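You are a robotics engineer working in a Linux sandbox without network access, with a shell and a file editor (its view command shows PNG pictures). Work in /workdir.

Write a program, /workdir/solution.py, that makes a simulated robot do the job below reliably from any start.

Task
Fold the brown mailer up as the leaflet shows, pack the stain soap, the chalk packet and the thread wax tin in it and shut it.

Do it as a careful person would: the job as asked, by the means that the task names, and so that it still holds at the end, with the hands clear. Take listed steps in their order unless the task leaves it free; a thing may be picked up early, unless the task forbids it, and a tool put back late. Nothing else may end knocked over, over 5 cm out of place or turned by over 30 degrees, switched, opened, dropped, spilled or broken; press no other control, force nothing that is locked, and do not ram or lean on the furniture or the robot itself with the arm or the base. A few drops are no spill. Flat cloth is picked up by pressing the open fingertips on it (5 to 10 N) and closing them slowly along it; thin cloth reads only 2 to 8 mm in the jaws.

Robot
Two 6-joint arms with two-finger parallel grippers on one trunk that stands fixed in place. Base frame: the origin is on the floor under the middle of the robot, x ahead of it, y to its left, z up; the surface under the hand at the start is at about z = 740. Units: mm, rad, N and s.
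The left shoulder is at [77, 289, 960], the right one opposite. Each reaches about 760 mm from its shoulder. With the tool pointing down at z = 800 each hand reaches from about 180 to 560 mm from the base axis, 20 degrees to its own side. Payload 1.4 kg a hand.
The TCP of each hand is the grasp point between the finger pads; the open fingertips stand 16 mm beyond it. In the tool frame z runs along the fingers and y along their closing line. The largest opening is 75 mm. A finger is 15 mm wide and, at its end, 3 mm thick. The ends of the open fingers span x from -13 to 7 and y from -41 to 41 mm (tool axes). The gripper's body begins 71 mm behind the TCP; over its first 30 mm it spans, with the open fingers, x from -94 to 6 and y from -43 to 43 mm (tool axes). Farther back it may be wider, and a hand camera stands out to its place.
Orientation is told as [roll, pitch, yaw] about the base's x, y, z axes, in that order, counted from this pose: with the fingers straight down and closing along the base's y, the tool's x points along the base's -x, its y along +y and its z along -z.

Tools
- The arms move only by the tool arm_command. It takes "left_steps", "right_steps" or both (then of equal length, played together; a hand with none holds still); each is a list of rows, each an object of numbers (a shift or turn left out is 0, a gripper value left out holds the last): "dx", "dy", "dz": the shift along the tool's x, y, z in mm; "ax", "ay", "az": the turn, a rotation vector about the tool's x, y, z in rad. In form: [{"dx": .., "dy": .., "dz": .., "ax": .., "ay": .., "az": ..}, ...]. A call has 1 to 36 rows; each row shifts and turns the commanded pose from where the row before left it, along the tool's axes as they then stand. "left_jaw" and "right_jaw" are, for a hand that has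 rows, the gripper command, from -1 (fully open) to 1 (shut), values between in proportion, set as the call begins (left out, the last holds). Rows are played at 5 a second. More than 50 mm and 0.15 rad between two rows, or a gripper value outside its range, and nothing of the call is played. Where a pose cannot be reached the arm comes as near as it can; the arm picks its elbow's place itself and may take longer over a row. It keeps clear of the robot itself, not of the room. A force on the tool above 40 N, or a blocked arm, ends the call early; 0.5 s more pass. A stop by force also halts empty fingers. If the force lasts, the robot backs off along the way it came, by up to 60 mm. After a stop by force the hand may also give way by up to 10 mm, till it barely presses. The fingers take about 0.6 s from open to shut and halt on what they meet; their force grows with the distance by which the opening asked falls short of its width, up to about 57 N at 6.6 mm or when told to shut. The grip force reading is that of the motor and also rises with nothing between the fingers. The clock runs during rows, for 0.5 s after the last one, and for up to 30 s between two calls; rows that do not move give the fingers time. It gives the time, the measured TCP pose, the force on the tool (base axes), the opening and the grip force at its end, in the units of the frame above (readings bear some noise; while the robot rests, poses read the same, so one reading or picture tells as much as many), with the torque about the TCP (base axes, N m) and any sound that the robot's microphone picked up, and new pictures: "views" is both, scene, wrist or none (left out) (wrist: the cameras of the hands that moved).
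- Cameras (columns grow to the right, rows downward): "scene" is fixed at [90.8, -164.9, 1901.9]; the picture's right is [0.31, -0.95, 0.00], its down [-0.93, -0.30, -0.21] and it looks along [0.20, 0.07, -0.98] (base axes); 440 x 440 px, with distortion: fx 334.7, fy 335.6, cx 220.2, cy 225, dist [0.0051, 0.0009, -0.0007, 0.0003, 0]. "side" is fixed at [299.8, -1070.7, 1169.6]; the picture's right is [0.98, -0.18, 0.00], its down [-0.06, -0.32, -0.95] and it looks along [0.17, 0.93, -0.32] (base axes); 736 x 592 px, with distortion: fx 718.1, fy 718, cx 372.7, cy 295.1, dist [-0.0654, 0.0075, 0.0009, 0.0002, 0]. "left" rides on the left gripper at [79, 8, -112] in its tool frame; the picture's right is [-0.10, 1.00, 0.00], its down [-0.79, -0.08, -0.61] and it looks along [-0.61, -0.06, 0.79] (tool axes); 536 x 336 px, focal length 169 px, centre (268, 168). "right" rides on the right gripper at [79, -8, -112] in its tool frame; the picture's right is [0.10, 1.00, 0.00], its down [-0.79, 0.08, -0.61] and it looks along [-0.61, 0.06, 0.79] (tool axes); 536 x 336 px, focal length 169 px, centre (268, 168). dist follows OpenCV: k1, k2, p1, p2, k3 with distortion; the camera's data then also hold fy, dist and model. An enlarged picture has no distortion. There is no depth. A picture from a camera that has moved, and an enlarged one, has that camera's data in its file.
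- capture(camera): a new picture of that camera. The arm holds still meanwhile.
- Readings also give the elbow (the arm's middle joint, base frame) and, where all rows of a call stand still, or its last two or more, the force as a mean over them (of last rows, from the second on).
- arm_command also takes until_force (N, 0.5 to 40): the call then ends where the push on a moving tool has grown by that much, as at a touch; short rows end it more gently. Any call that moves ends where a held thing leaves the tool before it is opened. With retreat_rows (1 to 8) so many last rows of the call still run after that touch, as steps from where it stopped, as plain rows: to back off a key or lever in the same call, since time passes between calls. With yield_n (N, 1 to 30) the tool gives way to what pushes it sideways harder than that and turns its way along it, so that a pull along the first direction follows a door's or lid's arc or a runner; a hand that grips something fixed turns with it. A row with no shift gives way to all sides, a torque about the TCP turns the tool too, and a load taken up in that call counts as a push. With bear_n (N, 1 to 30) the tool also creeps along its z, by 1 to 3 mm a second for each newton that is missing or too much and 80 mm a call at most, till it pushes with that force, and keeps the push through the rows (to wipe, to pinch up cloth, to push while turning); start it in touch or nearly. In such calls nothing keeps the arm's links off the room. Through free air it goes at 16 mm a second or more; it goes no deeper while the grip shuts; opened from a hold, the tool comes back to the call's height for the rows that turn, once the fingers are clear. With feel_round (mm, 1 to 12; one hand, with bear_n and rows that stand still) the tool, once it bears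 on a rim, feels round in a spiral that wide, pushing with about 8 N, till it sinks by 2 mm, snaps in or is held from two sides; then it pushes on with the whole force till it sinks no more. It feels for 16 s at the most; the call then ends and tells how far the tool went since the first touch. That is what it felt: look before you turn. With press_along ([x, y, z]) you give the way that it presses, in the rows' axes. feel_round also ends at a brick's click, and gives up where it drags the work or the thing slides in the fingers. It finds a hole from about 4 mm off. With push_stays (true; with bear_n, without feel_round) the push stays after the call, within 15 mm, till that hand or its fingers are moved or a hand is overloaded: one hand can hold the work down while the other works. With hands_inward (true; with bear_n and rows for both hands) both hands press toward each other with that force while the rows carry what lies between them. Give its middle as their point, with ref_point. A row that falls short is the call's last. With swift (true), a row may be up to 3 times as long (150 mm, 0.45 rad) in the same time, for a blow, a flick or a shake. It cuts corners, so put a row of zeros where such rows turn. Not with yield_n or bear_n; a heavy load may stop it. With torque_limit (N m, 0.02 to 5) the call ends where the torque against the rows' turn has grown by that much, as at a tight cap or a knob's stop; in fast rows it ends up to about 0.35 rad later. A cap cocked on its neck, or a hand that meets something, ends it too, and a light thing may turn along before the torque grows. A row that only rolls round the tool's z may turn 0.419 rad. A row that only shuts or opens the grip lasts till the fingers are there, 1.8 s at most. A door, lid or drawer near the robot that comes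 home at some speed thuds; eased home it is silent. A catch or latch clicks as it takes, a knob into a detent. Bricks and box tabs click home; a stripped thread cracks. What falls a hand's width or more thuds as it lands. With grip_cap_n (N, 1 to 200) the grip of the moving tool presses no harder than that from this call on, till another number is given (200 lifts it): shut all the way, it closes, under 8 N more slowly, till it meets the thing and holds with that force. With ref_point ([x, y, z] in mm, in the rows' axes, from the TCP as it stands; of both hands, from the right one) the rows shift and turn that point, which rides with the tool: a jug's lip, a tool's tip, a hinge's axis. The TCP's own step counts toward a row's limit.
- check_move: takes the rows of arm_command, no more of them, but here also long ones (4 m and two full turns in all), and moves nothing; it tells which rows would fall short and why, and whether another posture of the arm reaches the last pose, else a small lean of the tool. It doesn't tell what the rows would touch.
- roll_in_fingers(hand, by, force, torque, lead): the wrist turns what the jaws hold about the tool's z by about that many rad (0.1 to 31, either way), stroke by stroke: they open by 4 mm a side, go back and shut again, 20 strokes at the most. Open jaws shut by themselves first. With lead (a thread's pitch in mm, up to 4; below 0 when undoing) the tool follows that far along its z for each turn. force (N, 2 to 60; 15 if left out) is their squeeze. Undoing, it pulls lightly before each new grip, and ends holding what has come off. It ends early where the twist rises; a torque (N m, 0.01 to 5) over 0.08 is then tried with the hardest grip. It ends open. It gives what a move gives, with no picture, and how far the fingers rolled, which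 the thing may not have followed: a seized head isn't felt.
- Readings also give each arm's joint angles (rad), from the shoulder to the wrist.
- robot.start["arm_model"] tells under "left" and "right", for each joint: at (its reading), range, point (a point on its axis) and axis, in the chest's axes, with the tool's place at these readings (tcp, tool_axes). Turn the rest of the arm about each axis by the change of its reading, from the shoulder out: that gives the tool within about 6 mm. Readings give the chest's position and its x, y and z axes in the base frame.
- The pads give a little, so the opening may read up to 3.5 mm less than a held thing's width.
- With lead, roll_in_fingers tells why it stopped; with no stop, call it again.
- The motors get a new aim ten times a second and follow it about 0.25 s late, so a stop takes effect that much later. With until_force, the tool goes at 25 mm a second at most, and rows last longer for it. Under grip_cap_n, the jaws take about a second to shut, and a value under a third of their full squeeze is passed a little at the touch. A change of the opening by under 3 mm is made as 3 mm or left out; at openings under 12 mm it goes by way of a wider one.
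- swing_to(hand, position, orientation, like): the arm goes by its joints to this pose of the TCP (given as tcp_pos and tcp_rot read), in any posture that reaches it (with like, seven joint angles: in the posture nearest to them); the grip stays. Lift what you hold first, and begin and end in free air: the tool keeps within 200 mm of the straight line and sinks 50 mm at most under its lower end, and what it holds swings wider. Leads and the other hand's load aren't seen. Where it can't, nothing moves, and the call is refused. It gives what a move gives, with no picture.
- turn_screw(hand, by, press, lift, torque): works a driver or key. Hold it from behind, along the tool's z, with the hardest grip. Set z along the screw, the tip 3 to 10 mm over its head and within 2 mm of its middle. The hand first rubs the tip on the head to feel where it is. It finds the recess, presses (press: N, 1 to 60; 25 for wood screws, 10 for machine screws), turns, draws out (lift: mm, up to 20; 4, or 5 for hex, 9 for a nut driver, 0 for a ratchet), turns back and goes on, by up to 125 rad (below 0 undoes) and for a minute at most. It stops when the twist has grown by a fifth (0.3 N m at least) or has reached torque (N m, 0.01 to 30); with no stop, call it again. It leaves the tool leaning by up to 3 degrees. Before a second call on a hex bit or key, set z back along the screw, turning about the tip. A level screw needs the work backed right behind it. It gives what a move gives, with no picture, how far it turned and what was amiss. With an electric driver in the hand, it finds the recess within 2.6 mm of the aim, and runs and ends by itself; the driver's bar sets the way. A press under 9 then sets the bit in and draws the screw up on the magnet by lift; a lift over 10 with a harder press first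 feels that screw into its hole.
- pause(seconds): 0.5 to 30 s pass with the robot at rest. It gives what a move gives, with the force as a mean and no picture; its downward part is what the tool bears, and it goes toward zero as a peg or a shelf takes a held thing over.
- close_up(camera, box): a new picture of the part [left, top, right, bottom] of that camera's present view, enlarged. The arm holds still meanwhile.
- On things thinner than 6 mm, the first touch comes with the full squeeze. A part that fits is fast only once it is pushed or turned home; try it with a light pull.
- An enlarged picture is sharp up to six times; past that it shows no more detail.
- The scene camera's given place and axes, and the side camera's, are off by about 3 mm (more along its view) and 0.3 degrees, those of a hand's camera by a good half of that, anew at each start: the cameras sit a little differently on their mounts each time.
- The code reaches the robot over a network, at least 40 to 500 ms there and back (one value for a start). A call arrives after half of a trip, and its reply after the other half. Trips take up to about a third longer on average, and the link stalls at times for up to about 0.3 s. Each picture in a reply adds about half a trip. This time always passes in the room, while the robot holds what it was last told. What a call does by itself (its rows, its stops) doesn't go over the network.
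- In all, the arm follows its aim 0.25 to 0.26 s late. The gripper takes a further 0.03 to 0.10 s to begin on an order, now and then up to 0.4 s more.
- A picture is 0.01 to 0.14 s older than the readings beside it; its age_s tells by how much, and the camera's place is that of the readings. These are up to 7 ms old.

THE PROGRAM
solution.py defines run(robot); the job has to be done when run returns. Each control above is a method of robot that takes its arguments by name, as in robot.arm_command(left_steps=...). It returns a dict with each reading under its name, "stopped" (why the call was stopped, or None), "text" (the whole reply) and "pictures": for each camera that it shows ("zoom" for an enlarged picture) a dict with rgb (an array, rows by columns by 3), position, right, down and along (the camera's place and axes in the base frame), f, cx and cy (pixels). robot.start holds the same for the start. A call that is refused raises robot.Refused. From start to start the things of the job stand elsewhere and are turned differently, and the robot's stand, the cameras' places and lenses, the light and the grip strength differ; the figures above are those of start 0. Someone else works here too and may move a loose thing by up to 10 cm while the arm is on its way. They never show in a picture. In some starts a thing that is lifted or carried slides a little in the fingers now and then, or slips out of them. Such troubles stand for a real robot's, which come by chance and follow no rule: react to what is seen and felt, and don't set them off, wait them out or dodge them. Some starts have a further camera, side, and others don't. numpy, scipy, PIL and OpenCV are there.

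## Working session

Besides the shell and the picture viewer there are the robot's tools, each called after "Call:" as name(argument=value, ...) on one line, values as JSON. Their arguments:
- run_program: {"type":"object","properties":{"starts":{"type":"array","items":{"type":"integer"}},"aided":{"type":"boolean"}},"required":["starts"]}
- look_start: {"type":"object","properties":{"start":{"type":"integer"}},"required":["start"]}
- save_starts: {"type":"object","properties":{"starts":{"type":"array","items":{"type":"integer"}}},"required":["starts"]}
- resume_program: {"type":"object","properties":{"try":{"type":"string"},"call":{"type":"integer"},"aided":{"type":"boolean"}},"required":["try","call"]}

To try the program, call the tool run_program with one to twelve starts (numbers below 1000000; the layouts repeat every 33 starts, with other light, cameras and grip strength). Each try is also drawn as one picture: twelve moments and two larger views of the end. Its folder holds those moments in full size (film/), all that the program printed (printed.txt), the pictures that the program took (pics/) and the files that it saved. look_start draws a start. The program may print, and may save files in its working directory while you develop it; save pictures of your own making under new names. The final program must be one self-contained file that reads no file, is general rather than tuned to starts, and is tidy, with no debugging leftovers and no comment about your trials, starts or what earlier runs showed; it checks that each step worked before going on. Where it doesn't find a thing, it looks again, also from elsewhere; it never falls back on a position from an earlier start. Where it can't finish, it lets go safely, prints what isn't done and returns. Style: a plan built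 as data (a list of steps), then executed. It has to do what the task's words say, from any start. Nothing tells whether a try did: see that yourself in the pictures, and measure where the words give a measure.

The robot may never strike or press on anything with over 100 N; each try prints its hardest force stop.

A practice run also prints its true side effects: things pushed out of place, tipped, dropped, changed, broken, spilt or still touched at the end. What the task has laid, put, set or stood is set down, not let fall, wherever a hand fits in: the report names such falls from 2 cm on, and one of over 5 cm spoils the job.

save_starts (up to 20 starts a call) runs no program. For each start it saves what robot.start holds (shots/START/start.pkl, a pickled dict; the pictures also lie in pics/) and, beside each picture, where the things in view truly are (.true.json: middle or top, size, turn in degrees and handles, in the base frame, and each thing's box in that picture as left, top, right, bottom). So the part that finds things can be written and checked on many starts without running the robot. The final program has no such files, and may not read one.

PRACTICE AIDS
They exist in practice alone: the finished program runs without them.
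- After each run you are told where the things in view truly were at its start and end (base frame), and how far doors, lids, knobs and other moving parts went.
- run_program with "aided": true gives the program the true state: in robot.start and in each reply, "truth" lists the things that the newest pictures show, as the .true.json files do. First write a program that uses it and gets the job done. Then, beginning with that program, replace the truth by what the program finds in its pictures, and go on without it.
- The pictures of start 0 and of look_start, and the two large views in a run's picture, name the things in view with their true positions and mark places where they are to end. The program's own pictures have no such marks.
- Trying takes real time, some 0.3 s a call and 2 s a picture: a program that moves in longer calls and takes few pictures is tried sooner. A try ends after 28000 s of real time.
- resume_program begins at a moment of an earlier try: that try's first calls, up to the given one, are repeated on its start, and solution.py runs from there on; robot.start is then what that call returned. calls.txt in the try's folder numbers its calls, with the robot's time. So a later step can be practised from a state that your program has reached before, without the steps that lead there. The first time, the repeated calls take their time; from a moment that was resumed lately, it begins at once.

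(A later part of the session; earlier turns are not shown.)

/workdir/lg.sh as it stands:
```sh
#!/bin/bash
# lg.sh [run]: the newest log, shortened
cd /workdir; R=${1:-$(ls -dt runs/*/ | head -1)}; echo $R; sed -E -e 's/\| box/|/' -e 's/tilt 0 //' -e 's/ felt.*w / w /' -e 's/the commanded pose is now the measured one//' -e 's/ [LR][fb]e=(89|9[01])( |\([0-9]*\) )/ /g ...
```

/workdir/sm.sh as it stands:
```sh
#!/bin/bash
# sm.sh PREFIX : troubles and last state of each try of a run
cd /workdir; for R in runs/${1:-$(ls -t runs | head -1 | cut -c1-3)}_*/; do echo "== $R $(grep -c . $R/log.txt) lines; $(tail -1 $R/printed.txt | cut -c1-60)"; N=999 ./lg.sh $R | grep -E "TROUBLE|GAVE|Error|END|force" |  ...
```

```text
truly, parts that move: brown mailer right front ear turns from 90 (shut) to 0 (open) degrees: -0 at the start, -13.7 to 151.6 on the way, 89.5 at the end; brown mailer left front ear turns from 90 (shut) to 0 (open) degrees: -0 at the start, -13.7 to 154.3 on the way, 89.5 at the end; brown mailer left wall top turns from 90 (shut) to 0 (open) degrees: 0 at the start, 0 to 99.6 on the way, 90.4 at the end; brown mailer left outer wall turns from 90 (shut) to 0 (open) degrees: 0 at the start, -0.5 to 90.4 on the way, 89.6 at the end; brown mailer right outer wall turns from 90 (shut) to 0 (open) degrees: 0 at the start, -0.1 to 90.6 on the way, 89.6 at the end; brown mailer left inner wall turns from 90 (shut) to 0 (open) degrees: 0 at the start, -0.1 to 108.7 on the way, 89 at the end; brown mailer right wall top turns from 90 (shut) to 0 (open) degrees: 0 at the start, -0.4 to 91.3 on the way, 87.8 at the end; brown mailer right inner wall turns from 90 (shut) to 0 (open) degrees: 0 at the start, 0 to 110.7 on the way, 91.6 at the end
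Trouble at 'slide the blank within reach': an arm was stopped in row 10 (left hand): the force on the tool passed its limit at 40 N (the readings are from after the stop).
Trouble at 'crease the back wall': an arm was stopped in row 12 (right hand): the force on the tool passed its limit at 40 N (the readings are from after the stop).

start 17: the program ran to its end; ended at 1207 s after 680 calls; force stops 0; side effects: none; picture: runs/118_start17/film.png
truly, at the start (base frame, mm): brown mailer middle [551.0, 210.0, 741.0], turned 65.0 degrees; stain soap middle [641.0, 537.0, 749.0], turned -88.0 degrees; brown mailer inside top [547.0, 211.0, 743.0], turned 65.0 degrees; chalk packet middle [556.0, 517.0, 748.0], turned 42.0 degrees; thread wax tin middle [687.0, -256.0, 748.0], turned 53.0 degrees; brown mailer left lid wing middle [328.0, 182.0, 741.0], turned to 0.0 degrees (shut 90.0, open 0.0); brown mailer left back ear middle [412.0, 133.0, 741.0], turned to 0.0 degrees (shut 90.0, open 0.0); brown mailer left inner wall middle [462.0, 16.0, 741.0], turned to 0.0 degrees (shut 90.0, open 0.0); brown mailer left wall top middle [478.0, 50.0, 741.0], turned to 0.0 degrees (shut 90.0, open 0.0); brown mailer left outer wall middle [493.0, 84.0, 741.0], turned to 0.0 degrees (shut 90.0, open 0.0); brown mailer tuck flap middle [295.0, 327.0, 741.0], turned to -0.0 degrees (shut 90.0, open 0.0); brown mailer lid middle [378.0, 289.0, 741.0], turned to -0.0 degrees (shut 90.0, open 0.0); brown mailer back wall middle [464.0, 250.0, 741.0], turned to -0.0 degrees (shut 90.0, open 0.0); brown mailer left front ear middle [584.0, 54.0, 741.0], turned to -0.0 degrees (shut 90.0, open 0.0); brown mailer right lid wing middle [427.0, 397.0, 741.0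], turned to 0.0 degrees (shut 90.0, open 0.0)
truly, at the end (base frame, mm): brown mailer middle [392.0, -1.0, 741.0], turned -87.0 degrees; stain soap middle [391.0, 56.0, 752.0], turned -178.0 degrees; brown mailer inside top [396.0, -1.0, 743.0], turned -87.0 degrees; chalk packet middle [371.0, -3.0, 751.0], turned 3.0 degrees; thread wax tin middle [428.0, -54.0, 751.0], turned 52.0 degrees; brown mailer left wall top middle [386.0, 99.0, 810.0], turned to 93.6 degrees (shut 90.0, open 0.0); brown mailer right wall top middle [397.0, -101.0, 811.0], turned to 88.4 degrees (shut 90.0, open 0.0); brown mailer left front ear middle [352.0, 97.0, 775.0], turned to 89.5 degrees (shut 90.0, open 0.0); brown mailer right front ear middle [363.0, -103.0, 775.0], turned to 89.5 degrees (shut 90.0, open 0.0); brown mailer left outer wall middle [386.0, 102.0, 776.0], turned to 89.6 degrees (shut 90.0, open 0.0); brown mailer left lid wing middle [388.0, 91.0, 782.0], turned to 90.0 degrees (shut 90.0, open 0.0); brown mailer left inner wall middle [387.0, 95.0, 776.0], turned to 85.8 degrees (shut 90.0, open 0.0); brown mailer right outer wall middle [397.0, -105.0, 776.0], turned to 89.6 degrees (shut 90.0, open 0.0); brown mailer right lid wing middle [398.0, -93.0, 782.0], turned to 89.5 degrees (shut 90.0, open 0.0); brown mailer right inner wall middle [397.0, -98.0, 777.0], turned to 91.0 degrees (shut 90.0, open 0.0); brown mailer left back ear middle [420.0, 101.0, 774.0], turned to 89.6 degrees (shut 90.0, open 0.0)
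truly, parts that move: brown mailer left lid wing turns from 90 (shut) to 0 (open) degrees: 0 at the start, 0 to 168 on the way, 90 at the end; brown mailer left back ear turns from 90 (shut) to 0 (open) degrees: 0 at the start, -19.8 to 160.9 on the way, 89.6 at the end; brown mailer left inner wall turns from 90 (shut) to 0 (open) degrees: 0 at the start, -0.2 to 110.6 on the way, 85.8 at the end; brown mailer left wall top turns from 90 (shut) to 0 (open) degrees: 0 at the start, 0 to 98.5 on the way, 93.6 at the end; brown mailer left outer wall turns from 90 (shut) to 0 (open) degrees: 0 at the start, -0.1 to 90.4 on the way, 89.6 at the end; brown mailer tuck flap turns from 90 (shut) to 0 (open) degrees: -0 at the start, -0.3 to 118.3 on the way, 88.2 at the end; brown mailer lid turns from 90 (shut) to 0 (open) degrees: -0 at the start, -11.3 to 91.4 on the way, 91.4 at the end; brown mailer back wall turns from 90 (shut) to 0 (open) degrees: -0 at the start, -0.1 to 144.7 on the way, 90.8 at the end

start 18: the program ran to its end; ended at 1226 s after 720 calls; force stops 0; side effects: none; picture: runs/118_start18/film.png
truly, at the start (base frame, mm): brown mailer middle [351.0, -47.0, 741.0], turned -65.0 degrees; stain soap middle [490.0, 276.0, 749.0], turned 51.0 degrees; brown mailer inside top [354.0, -46.0, 743.0], turned -65.0 degrees; chalk packet middle [321.0, 420.0, 748.0], turned -106.0 degrees; thread wax tin middle [267.0, -390.0, 748.0], turned -175.0 degrees; brown mailer front wall middle [264.0, -87.0, 741.0], turned to 0.0 degrees (shut 90.0, open 0.0); brown mailer right front ear middle [318.0, -203.0, 741.0], turned to -0.0 degrees (shut 90.0, open 0.0); brown mailer right outer wall middle [409.0, -173.0, 741.0],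 turned to 0.0 degrees (shut 90.0, open 0.0); brown mailer back wall middle [438.0, -7.0, 741.0], turned to -0.0 degrees (shut 90.0, open 0.0); brown mailer left front ear middle [211.0, 29.0, 741.0], turned to -0.0 degrees (shut 90.0, open 0.0); brown mailer right wall top middle [424.0, -207.0, 741.0], turned to 0.0 degrees (shut 90.0, open 0.0); brown mailer left outer wall middle [293.0, 78.0, 741.0], turned to 0.0 degrees (shut 90.0, open 0.0); brown mailer left inner wall middle [261.0, 146.0, 741.0], turned to 0.0 degrees (shut 90.0, open 0.0); brown mailer left wall top middle [277.0, 112.0, 741.0], turned to 0.0 degrees (shut 90.0, open 0.0); brown mailer right back ear middle [490.0, -123.0, 741.0], turned to 0.0 degrees (shut 90.0, open 0.0); brown mailer left back ear middle [383.0, 108.0, 741.0], turned to 0.0 degrees (shut 90.0, open 0.0)
truly, at the end (base frame, mm): brown mailer middle [363.0, 0.0, 741.0], turned -93.0 degrees; stain soap middle [367.0, 59.0, 752.0], turned -5.0 degrees; brown mailer inside top [367.0, 0.0, 743.0], turned -93.0 degrees; chalk packet middle [342.0, 0.0, 751.0], turned -92.0 degrees; thread wax tin middle [390.0, -57.0, 751.0], turned -156.0 degrees; brown mailer right wall top middle [358.0, -100.0, 811.0], turned to 89.7 degrees (shut 90.0, open 0.0); brown mailer left wall top middle [368.0, 100.0, 810.0], turned to 90.5 degrees (shut 90.0, open 0.0); brown mailer left front ear middle [334.0, 102.0, 775.0], turned to 89.5 degrees (shut 90.0, open 0.0); brown mailer right front ear middle [324.0, -98.0, 775.0], turned to 89.5 degrees (shut 90.0, open 0.0); brown mailer right outer wall middle [358.0, -103.0, 776.0], turned to 89.6 degrees (shut 90.0, open 0.0); brown mailer left outer wall middle [368.0, 103.0, 776.0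], turned to 89.6 degrees (shut 90.0, open 0.0); brown mailer right lid wing middle [360.0, -92.0, 782.0], turned to 89.8 degrees (shut 90.0, open 0.0); brown mailer left lid wing middle [369.0, 92.0, 782.0], turned to 90.0 degrees (shut 90.0, open 0.0); brown mailer right inner wall middle [358.0, -96.0, 777.0], turned to 89.7 degrees (shut 90.0, open 0.0); brown mailer left inner wall middle [368.0, 96.0, 776.0], turned to 88.9 degrees (shut 90.0, open 0.0); brown mailer right back ear middle [391.0, -102.0, 774.0], turned to 89.6 degrees (shut 90.0, open 0.0)
truly, parts that move: brown mailer front wall turns from 90 (shut) to 0 (open) degrees: 0 at the start, -2.6 to 142.4 on the way, 89.5 at the end; brown mailer right front ear turns from 90 (shut) to 0 (open) degrees: -0 at the start, -16.3 to 155.3 on the way, 89.5 at the end; brown mailer right outer wall turns from 90 (shut) to 0 (open) degrees: 0 at the start, -0.1 to 90.6 on the way, 89.6 at the end; brown mailer back wall turns from 90 (shut) to 0 (open) degrees: -0 at the start, -0.1 to 145.7 on the way, 90.7 at the end; brown mailer left front ear turns from 90 (shut) to 0 (open) degrees: -0 at the start, -16.3 to 151.9 on the way, 89.5 at the end; brown mailer right wall top turns from 90 (shut) to 0 (open) degrees: 0 at the start, -0.5 to 92.2 on the way, 89.7 at the end; brown mailer left outer wall turns from 90 (shut) to 0 (open) degrees: 0 at the start, -0.1 to 90.4 on the way, 89.6 at the end; brown mailer left inner wall turns from 90 (shut) to 0 (open) degrees: 0 at the start, -0.2 to 107.4 on the way, 88.9 at the end
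Trouble at 'fold the right ears in': the right front ear stands at 72 degrees.
Trouble at 'pack the thread wax tin': the thread wax tin is not between the fingers.

start 19: the program ran to its end; ended at 1377 s after 683 calls; force stops 1, the hardest at 40 N; side effects: none; picture: runs/118_start19/film.png
truly, at the start (base frame, mm): brown mailer middle [335.0, 25.0, 741.0], turned -99.0 degrees; stain soap middle [568.0, 381.0, 749.0], turned 24.0 degrees; brown mailer inside top [339.0, 24.0, 743.0], turned -99.0 degrees; chalk packet middle [430.0, 423.0, 748.0], turned 159.0 degrees; thread wax tin middle [271.0, -393.0, 748.0], turned 34.0 degrees; brown mailer right outer wall middle [314.0, -111.0, 741.0], turned to 0.0 degrees (shut 90.0, open 0.0); brown mailer right wall top middle [308.0, -149.0, 741.0], turned to 0.0 degrees (shut 90.0, open 0.0); brown mailer right front ear middle [222.0, -87.0, 741.0], turned to -0.0 degrees (shut 90.0, open 0.0); brown mailer right back ear middle [409.0, -115.0, 741.0], turned to 0.0 degrees (shut 90.0, open 0.0); brown mailer right inner wall middle [303.0, -186.0, 741.0], turned to 0.0 degrees (shut 90.0, open 0.0); brown mailer front wall middle [240.0, 39.0, 741.0], turned to 0.0 degrees (shut 90.0, open 0.0); brown mailer back wall middle [430.0, 11.0, 741.0], turned to -0.0 degrees (shut 90.0, open 0.0); brown mailer right lid wing middle [506.0, -120.0, 741.0], turned to 0.0 degrees (shut 90.0, open 0.0); brown mailer lid middle [523.0, -3.0, 741.0], turned to -0.0 degrees (shut 90.0, open 0.0); brown mailer left outer wall middle [355.0, 162.0, 741.0], turned to 0.0 degrees (shut 90.0, open 0.0); brown mailer left front ear middle [260.0, 165.0, 741.0], turned to -0.0 degrees (shut 90.0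, open 0.0)
truly, at the end (base frame, mm): brown mailer middle [379.0, 2.0, 741.0], turned -87.0 degrees; stain soap middle [385.0, 61.0, 752.0], turned 1.0 degrees; brown mailer inside top [383.0, 2.0, 743.0], turned -87.0 degrees; chalk packet middle [359.0, 1.0, 751.0], turned -178.0 degrees; thread wax tin middle [413.0, -51.0, 751.0], turned 119.0 degrees; brown mailer left wall top middle [374.0, 102.0, 811.0], turned to 90.0 degrees (shut 90.0, open 0.0); brown mailer right wall top middle [384.0, -98.0, 811.0], turned to 89.7 degrees (shut 90.0, open 0.0); brown mailer left front ear middle [340.0, 100.0, 775.0], turned to 89.5 degrees (shut 90.0, open 0.0); brown mailer right front ear middle [350.0, -100.0, 775.0], turned to 89.5 degrees (shut 90.0, open 0.0); brown mailer left outer wall middle [374.0, 106.0, 776.0], turned to 89.6 degrees (shut 90.0, open 0.0); brown mailer left lid wing middle [375.0, 94.0, 782.0], turned to 91.2 degrees (shut 90.0, open 0.0); brown mailer left inner wall middle [374.0, 98.0, 777.0], turned to 89.4 degrees (shut 90.0, open 0.0); brown mailer right outer wall middle [384.0, -101.0, 776.0], turned to 89.6 degrees (shut 90.0, open 0.0); brown mailer right lid wing middle [385.0, -89.0, 782.0], turned to 90.7 degrees (shut 90.0, open 0.0); brown mailer right inner wall middle [384.0, -94.0, 777.0], turned to 89.7 degrees (shut 90.0, open 0.0); brown mailer left back ear middle [407.0, 104.0, 774.0], turned to 89.6 degrees (shut 90.0, open 0.0)
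truly, parts that move: brown mailer right outer wall turns from 90 (shut) to 0 (open) degrees: 0 at the start, -0.1 to 90.4 on the way, 89.6 at the end; brown mailer right wall top turns from 90 (shut) to 0 (open) degrees: 0 at the start, -0.5 to 98.3 on the way, 89.7 at the end; brown mailer right front ear turns from 90 (shut) to 0 (open) degrees: -0 at the start, -14.5 to 143.7 on the way, 89.5 at the end; brown mailer right back ear turns from 90 (shut) to 0 (open) degrees: 0 at the start, -24.5 to 159.8 on the way, 89.6 at the end; brown mailer right inner wall turns from 90 (shut) to 0 (open) degrees: 0 at the start, -0.2 to 110.4 on the way, 89.7 at the end; brown mailer front wall turns from 90 (shut) to 0 (open) degrees: 0 at the start, -2.1 to 142 on the way, 89.4 at the end; brown mailer back wall turns from 90 (shut) to 0 (open) degrees: -0 at the start, -0.1 to 146.5 on the way, 90.9 at the end; brown mailer right lid wing turns from 90 (shut) to 0 (open) degrees: 0 at the start, 0 to 168.4 on the way, 90.7 at the end
Trouble at 'crease the back wall': an arm was stopped in row 12 (right hand): the force on the tool passed its limit at 40 N (the readings are from after the stop).
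Trouble at 'fold the left ears in': the left front ear stands at 73 degrees.

start 10: the program ran to its end; ended at 1194 s after 684 calls; force stops 0; side effects: none; picture: runs/118_start10/film.png
truly, at the start (base frame, mm): brown mailer middle [356.0, -152.0, 741.0], turned -81.0 degrees; stain soap middle [274.0, 190.0, 749.0], turned -127.0 degrees; brown mailer inside top [360.0, -152.0, 743.0], turned -81.0 degrees; chalk packet middle [461.0, 257.0, 748.0], turned -2.0 degrees; thread wax tin middle [445.0, -458.0, 748.0], turned -133.0 degrees; brown mailer left inner wall middle [322.0, 58.0, 741.0], turned to 0.0 degrees (shut 90.0, open 0.0); brown mailer left wall top middle [328.0, 21.0, 741.0], turned to 0.0 degrees (shut 90.0, open 0.0); brown mailer left outer wall middle [334.0, -16.0, 741.0], turned to 0.0 degrees (shut 90.0, open 0.0); brown mailer left front ear middle [242.0, -41.0, 741.0], turned to -0.0 degrees (shut 90.0, open 0.0); brown mailer front wall middle [261.0, -167.0, 741.0], turned to 0.0 degrees (shut 90.0, open 0.0); brown mailer left back ear middle [429.0, -11.0, 741.0], turned to 0.0 degrees (shut 90.0, open 0.0); brown mailer right front ear middle [282.0, -293.0, 741.0], turned to -0.0 degrees (shut 90.0, open 0.0); brown mailer right outer wall middle [378.0, -289.0, 741.0], turned to 0.0 degrees (shut 90.0, open 0.0); brown mailer back wall middle [451.0, -137.0, 741.0], turned to -0.0 degrees (shut 90.0, open 0.0); brown mailer right wall top middle [384.0, -326.0, 741.0], turned to 0.0 degrees (shut 90.0, open 0.0); brown mailer right back ear middle [469.0, -263.0, 741.0], turned to 0.0 degrees (shut 90.0, open 0.0)
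truly, at the end (base frame, mm): brown mailer middle [372.0, 1.0, 741.0], turned -90.0 degrees; stain soap middle [375.0, 60.0, 752.0], turned 178.0 degrees; brown mailer inside top [376.0, 1.0, 743.0], turned -90.0 degrees; chalk packet middle [352.0, 4.0, 751.0], turned 1.0 degrees; thread wax tin middle [400.0, -55.0, 751.0], turned -112.0 degrees; brown mailer right wall top middle [371.0, -99.0, 811.0], turned to 89.3 degrees (shut 90.0, open 0.0); brown mailer left wall top middle [372.0, 102.0, 810.0], turned to 91.5 degrees (shut 90.0, open 0.0); brown mailer right front ear middle [337.0, -98.0, 775.0], turned to 89.5 degrees (shut 90.0, open 0.0); brown mailer left front ear middle [338.0, 102.0, 775.0], turned to 89.6 degrees (shut 90.0, open 0.0); brown mailer right outer wall middle [371.0, -102.0, 776.0], turned to 89.6 degrees (shut 90.0, open 0.0); brown mailer right lid wing middle [372.0, -90.0, 782.0], turned to 90.2 degrees (shut 90.0, open 0.0); brown mailer left outer wall middle [372.0, 105.0, 776.0], turned to 89.6 degrees (shut 90.0, open 0.0); brown mailer left lid wing middle [373.0, 94.0, 782.0], turned to 89.8 degrees (shut 90.0, open 0.0); brown mailer right inner wall middle [371.0, -95.0, 777.0], turned to 90.1 degrees (shut 90.0, open 0.0); brown mailer left inner wall middle [372.0, 98.0, 776.0], turned to 87.9 degrees (shut 90.0, open 0.0); brown mailer right back ear middle [405.0, -99.0, 774.0], turned to 89.6 degrees (shut 90.0, open 0.0)
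truly, parts that move: brown mailer left inner wall turns from 90 (shut) to 0 (open) degrees: 0 at the start, -0.1 to 110.3 on the way, 87.9 at the end; brown mailer left wall top turns from 90 (shut) to 0 (open) degrees: 0 at the start, -0.1 to 98.3 on the way, 91.5 at the end; brown mailer left outer wall turns from 90 (shut) to 0 (open) degrees: 0 at the start, -0.1 to 90.4 on the way, 89.6 at the end; brown mailer left front ear turns from 90 (shut) to 0 (open) degrees: -0 at the start, -17.9 to 156.7 on the way, 89.6 at the end; brown mailer front wall turns from 90 (shut) to 0 (open) degrees: 0 at the start, -1.3 to 143 on the way, 89.4 at the end; brown mailer left back ear turns from 90 (shut) to 0 (open) degrees: 0 at the start, -19 to 157.6 on the way, 89.6 at the end; brown mailer right front ear turns from 90 (shut) to 0 (open) degrees: -0 at the start, -17.9 to 151.5 on the way, 89.5 at the end; brown mailer right outer wall turns from 90 (shut) to 0 (open) degrees: 0 at the start, -0.1 to 90.6 on the way, 89.6 at the end
Trouble at 'clear the table round the blank': the stain soap is not between the fingers.
```

```bash
cd /workdir; ./sm.sh
```

```text
== runs/118_start0/ 255 lines; Trouble at 'roll the left side wall in': the left hand has c
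[366] TROUBLE in fold_ears_l : the left front ear stands at 74 degrees @ []
[504] TROUBLE in roll_side_l : the left hand has come to the end of its reach @ ['roll_side:1701', 'withdraw:1079', 'move:834', 'drive:804', 'play:2051', 'play:790']
END calls 758
[758] shut_lid_r: front=90 back=92 Lwing=90 Rwing=90 | 377 -6 -90 err -1.9 4.1 -0.5
== runs/118_start10/ 228 lines; Trouble at 'clear the table round the blank': the stain soap
[52] TROUBLE in clear_table : the stain soap is not between the fingers @ ['clear_table:1365', 'set_aside:1352', 'carry:1294', 'check_held:1284']
END calls 684
[684] shut_lid_r: front=90 back=92 Lwing=90 Rwing=90 | 372 1 -90 err 1.6 -3.4 -0.2
== runs/118_start12/ 283 lines; Trouble at 'pack the thread wax tin': the thread wax tin is 
   note 133 ['stopped in row 12 (right hand): the force on the tool passed its limit at 40 N (the readings are from after the stop); ']
[133] TROUBLE in crease_back : an arm was stopped in row 12 (right hand): the force on the tool passed its limit at 40 N (the readings are from after the stop) @ ['crease
[304] TROUBLE in fold_ears_r : the right front ear stands at 74 degrees @ []
[390] TROUBLE in fold_ears_l : the left front ear stands at 74 degrees @ []
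[521] TROUBLE in roll_side_l : the left hand has come to the end of its reach @ ['roll_side:1693', 'move:834', 'drive:804', 'play:2051', 'play:790']
[601] TROUBLE in pack_tin : the thread wax tin is not between the fingers @ ['pack:1379', 'pick:1277', 'check_held:1284']
END calls 766
[766] shut_lid_r: front=90 back=92 Lwing=90 Rwing=90 | 372 4 -84 err -4.7 0.1 0.4
== runs/118_start13/ 256 lines; The right hand does not draw back freely: the right hand has
[338] TROUBLE in fold_ears_l : the left front ear stands at 75 degrees @ []
[431] TROUBLE in roll_side_r : the right hand has come to the end of its reach @ ['roll_side:1701', 'withdraw:1079', 'move:834', 'drive:804', 'play:2051', 'play:790']
END calls 709
[709] shut_lid_r: front=88 back=92 Lwing=91 Rwing=91 | 374 4 -86 err 4.6 2.6 0.3
== runs/118_start14/ 233 lines; 
END calls 670
[670] shut_lid_r: front=90 back=92 Lwing=91 Rwing=91 | 376 -2 -90 err -4.0 -0.4 -0.0
== runs/118_start15/ 248 lines; Trouble at 'fold the left ears in': the left front ear stand
[52] TROUBLE in clear_table : the stain soap is not between the fingers @ ['clear_table:1365', 'set_aside:1352', 'carry:1294', 'check_held:1284']
[359] TROUBLE in fold_ears_l : the left front ear stands at 75 degrees @ []
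END calls 714
[714] shut_lid_r: front=90 back=92 Lwing=91 Rwing=91 | 384 6 -91 err -6.1 5.1 0.5
== runs/118_start16/ 234 lines; Trouble at 'crease the back wall': an arm was stopped in row
   note 80 ['stopped in row 10 (left hand): the force on the tool passed its limit at 40 N (the readings are from after the stop); ']
[80] TROUBLE in slide_blank : an arm was stopped in row 10 (left hand): the force on the tool passed its limit at 40 N (the readings are from after the stop) @ ['slide_bl
   note 139 ['stopped in row 12 (right hand): the force on the tool passed its limit at 40 N (the readings are from after the stop); ']
[139] TROUBLE in crease_back : an arm was stopped in row 12 (right hand): the force on the tool passed its limit at 40 N (the readings are from after the stop) @ ['crease
END calls 690
[690] shut_lid_r: front=90 back=90 Lwing=90 Rwing=92 | 382 -11 -90 err -6.7 -0.5 0.5
== runs/118_start17/ 226 lines; 
END calls 680
[680] shut_lid_r: front=90 back=92 Lwing=90 Rwing=90 | 392 -1 -87 err -4.8 1.8 0.3
== runs/118_start18/ 251 lines; Trouble at 'pack the thread wax tin': the thread wax tin is 
[274] TROUBLE in fold_ears_r : the right front ear stands at 72 degrees @ []
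[543] TROUBLE in pack_tin : the thread wax tin is not between the fingers @ ['pack:1389', 'carry:1294', 'check_held:1284']
END calls 720
[720] shut_lid_r: front=90 back=92 Lwing=90 Rwing=90 | 363 0 -93 err 2.2 3.4 0.1
== runs/118_start19/ 247 lines; Trouble at 'fold the left ears in': the left front ear stand
   note 101 ['stopped in row 12 (right hand): the force on the tool passed its limit at 40 N (the readings are from after the stop); ']
[101] TROUBLE in crease_back : an arm was stopped in row 12 (right hand): the force on the tool passed its limit at 40 N (the readings are from after the stop) @ ['crease
[329] TROUBLE in fold_ears_l : the left front ear stands at 73 degrees @ []
END calls 683
[683] shut_lid_r: front=90 back=92 Lwing=91 Rwing=91 | 379 2 -87 err 0.5 -1.8 -0.0
== runs/118_start5/ 261 lines; Trouble at 'fold the left ears in': the left front ear stand
[70] TROUBLE in clear_table : the thread wax tin is not between the fingers @ ['clear_table:1365', 'set_aside:1352', 'carry:1294', 'check_held:1284']
[87] TROUBLE in clear_table : the thread wax tin is not between the fingers @ ['clear_table:1365', 'set_aside:1348', 'pick:1277', 'check_held:1284']
[398] TROUBLE in fold_ears_l : the left front ear stands at 72 degrees @ []
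END calls 764
[764] shut_lid_r: front=90 back=92 Lwing=91 Rwing=90 | 374 5 -89 err -6.1 0.9 -0.2
== runs/118_start9/ 250 lines; Trouble at 'pack the thread wax tin': the thread wax tin is 
[345] TROUBLE in fold_ears_l : the left front ear stands at 72 degrees @ []
[558] TROUBLE in pack_tin : the thread wax tin is not between the fingers @ ['pack:1389', 'carry:1294', 'check_held:1284']
END calls 727
[727] shut_lid_r: front=90 back=90 Lwing=90 Rwing=90 | 387 1 -87 err -7.3 0.2 -0.2
```

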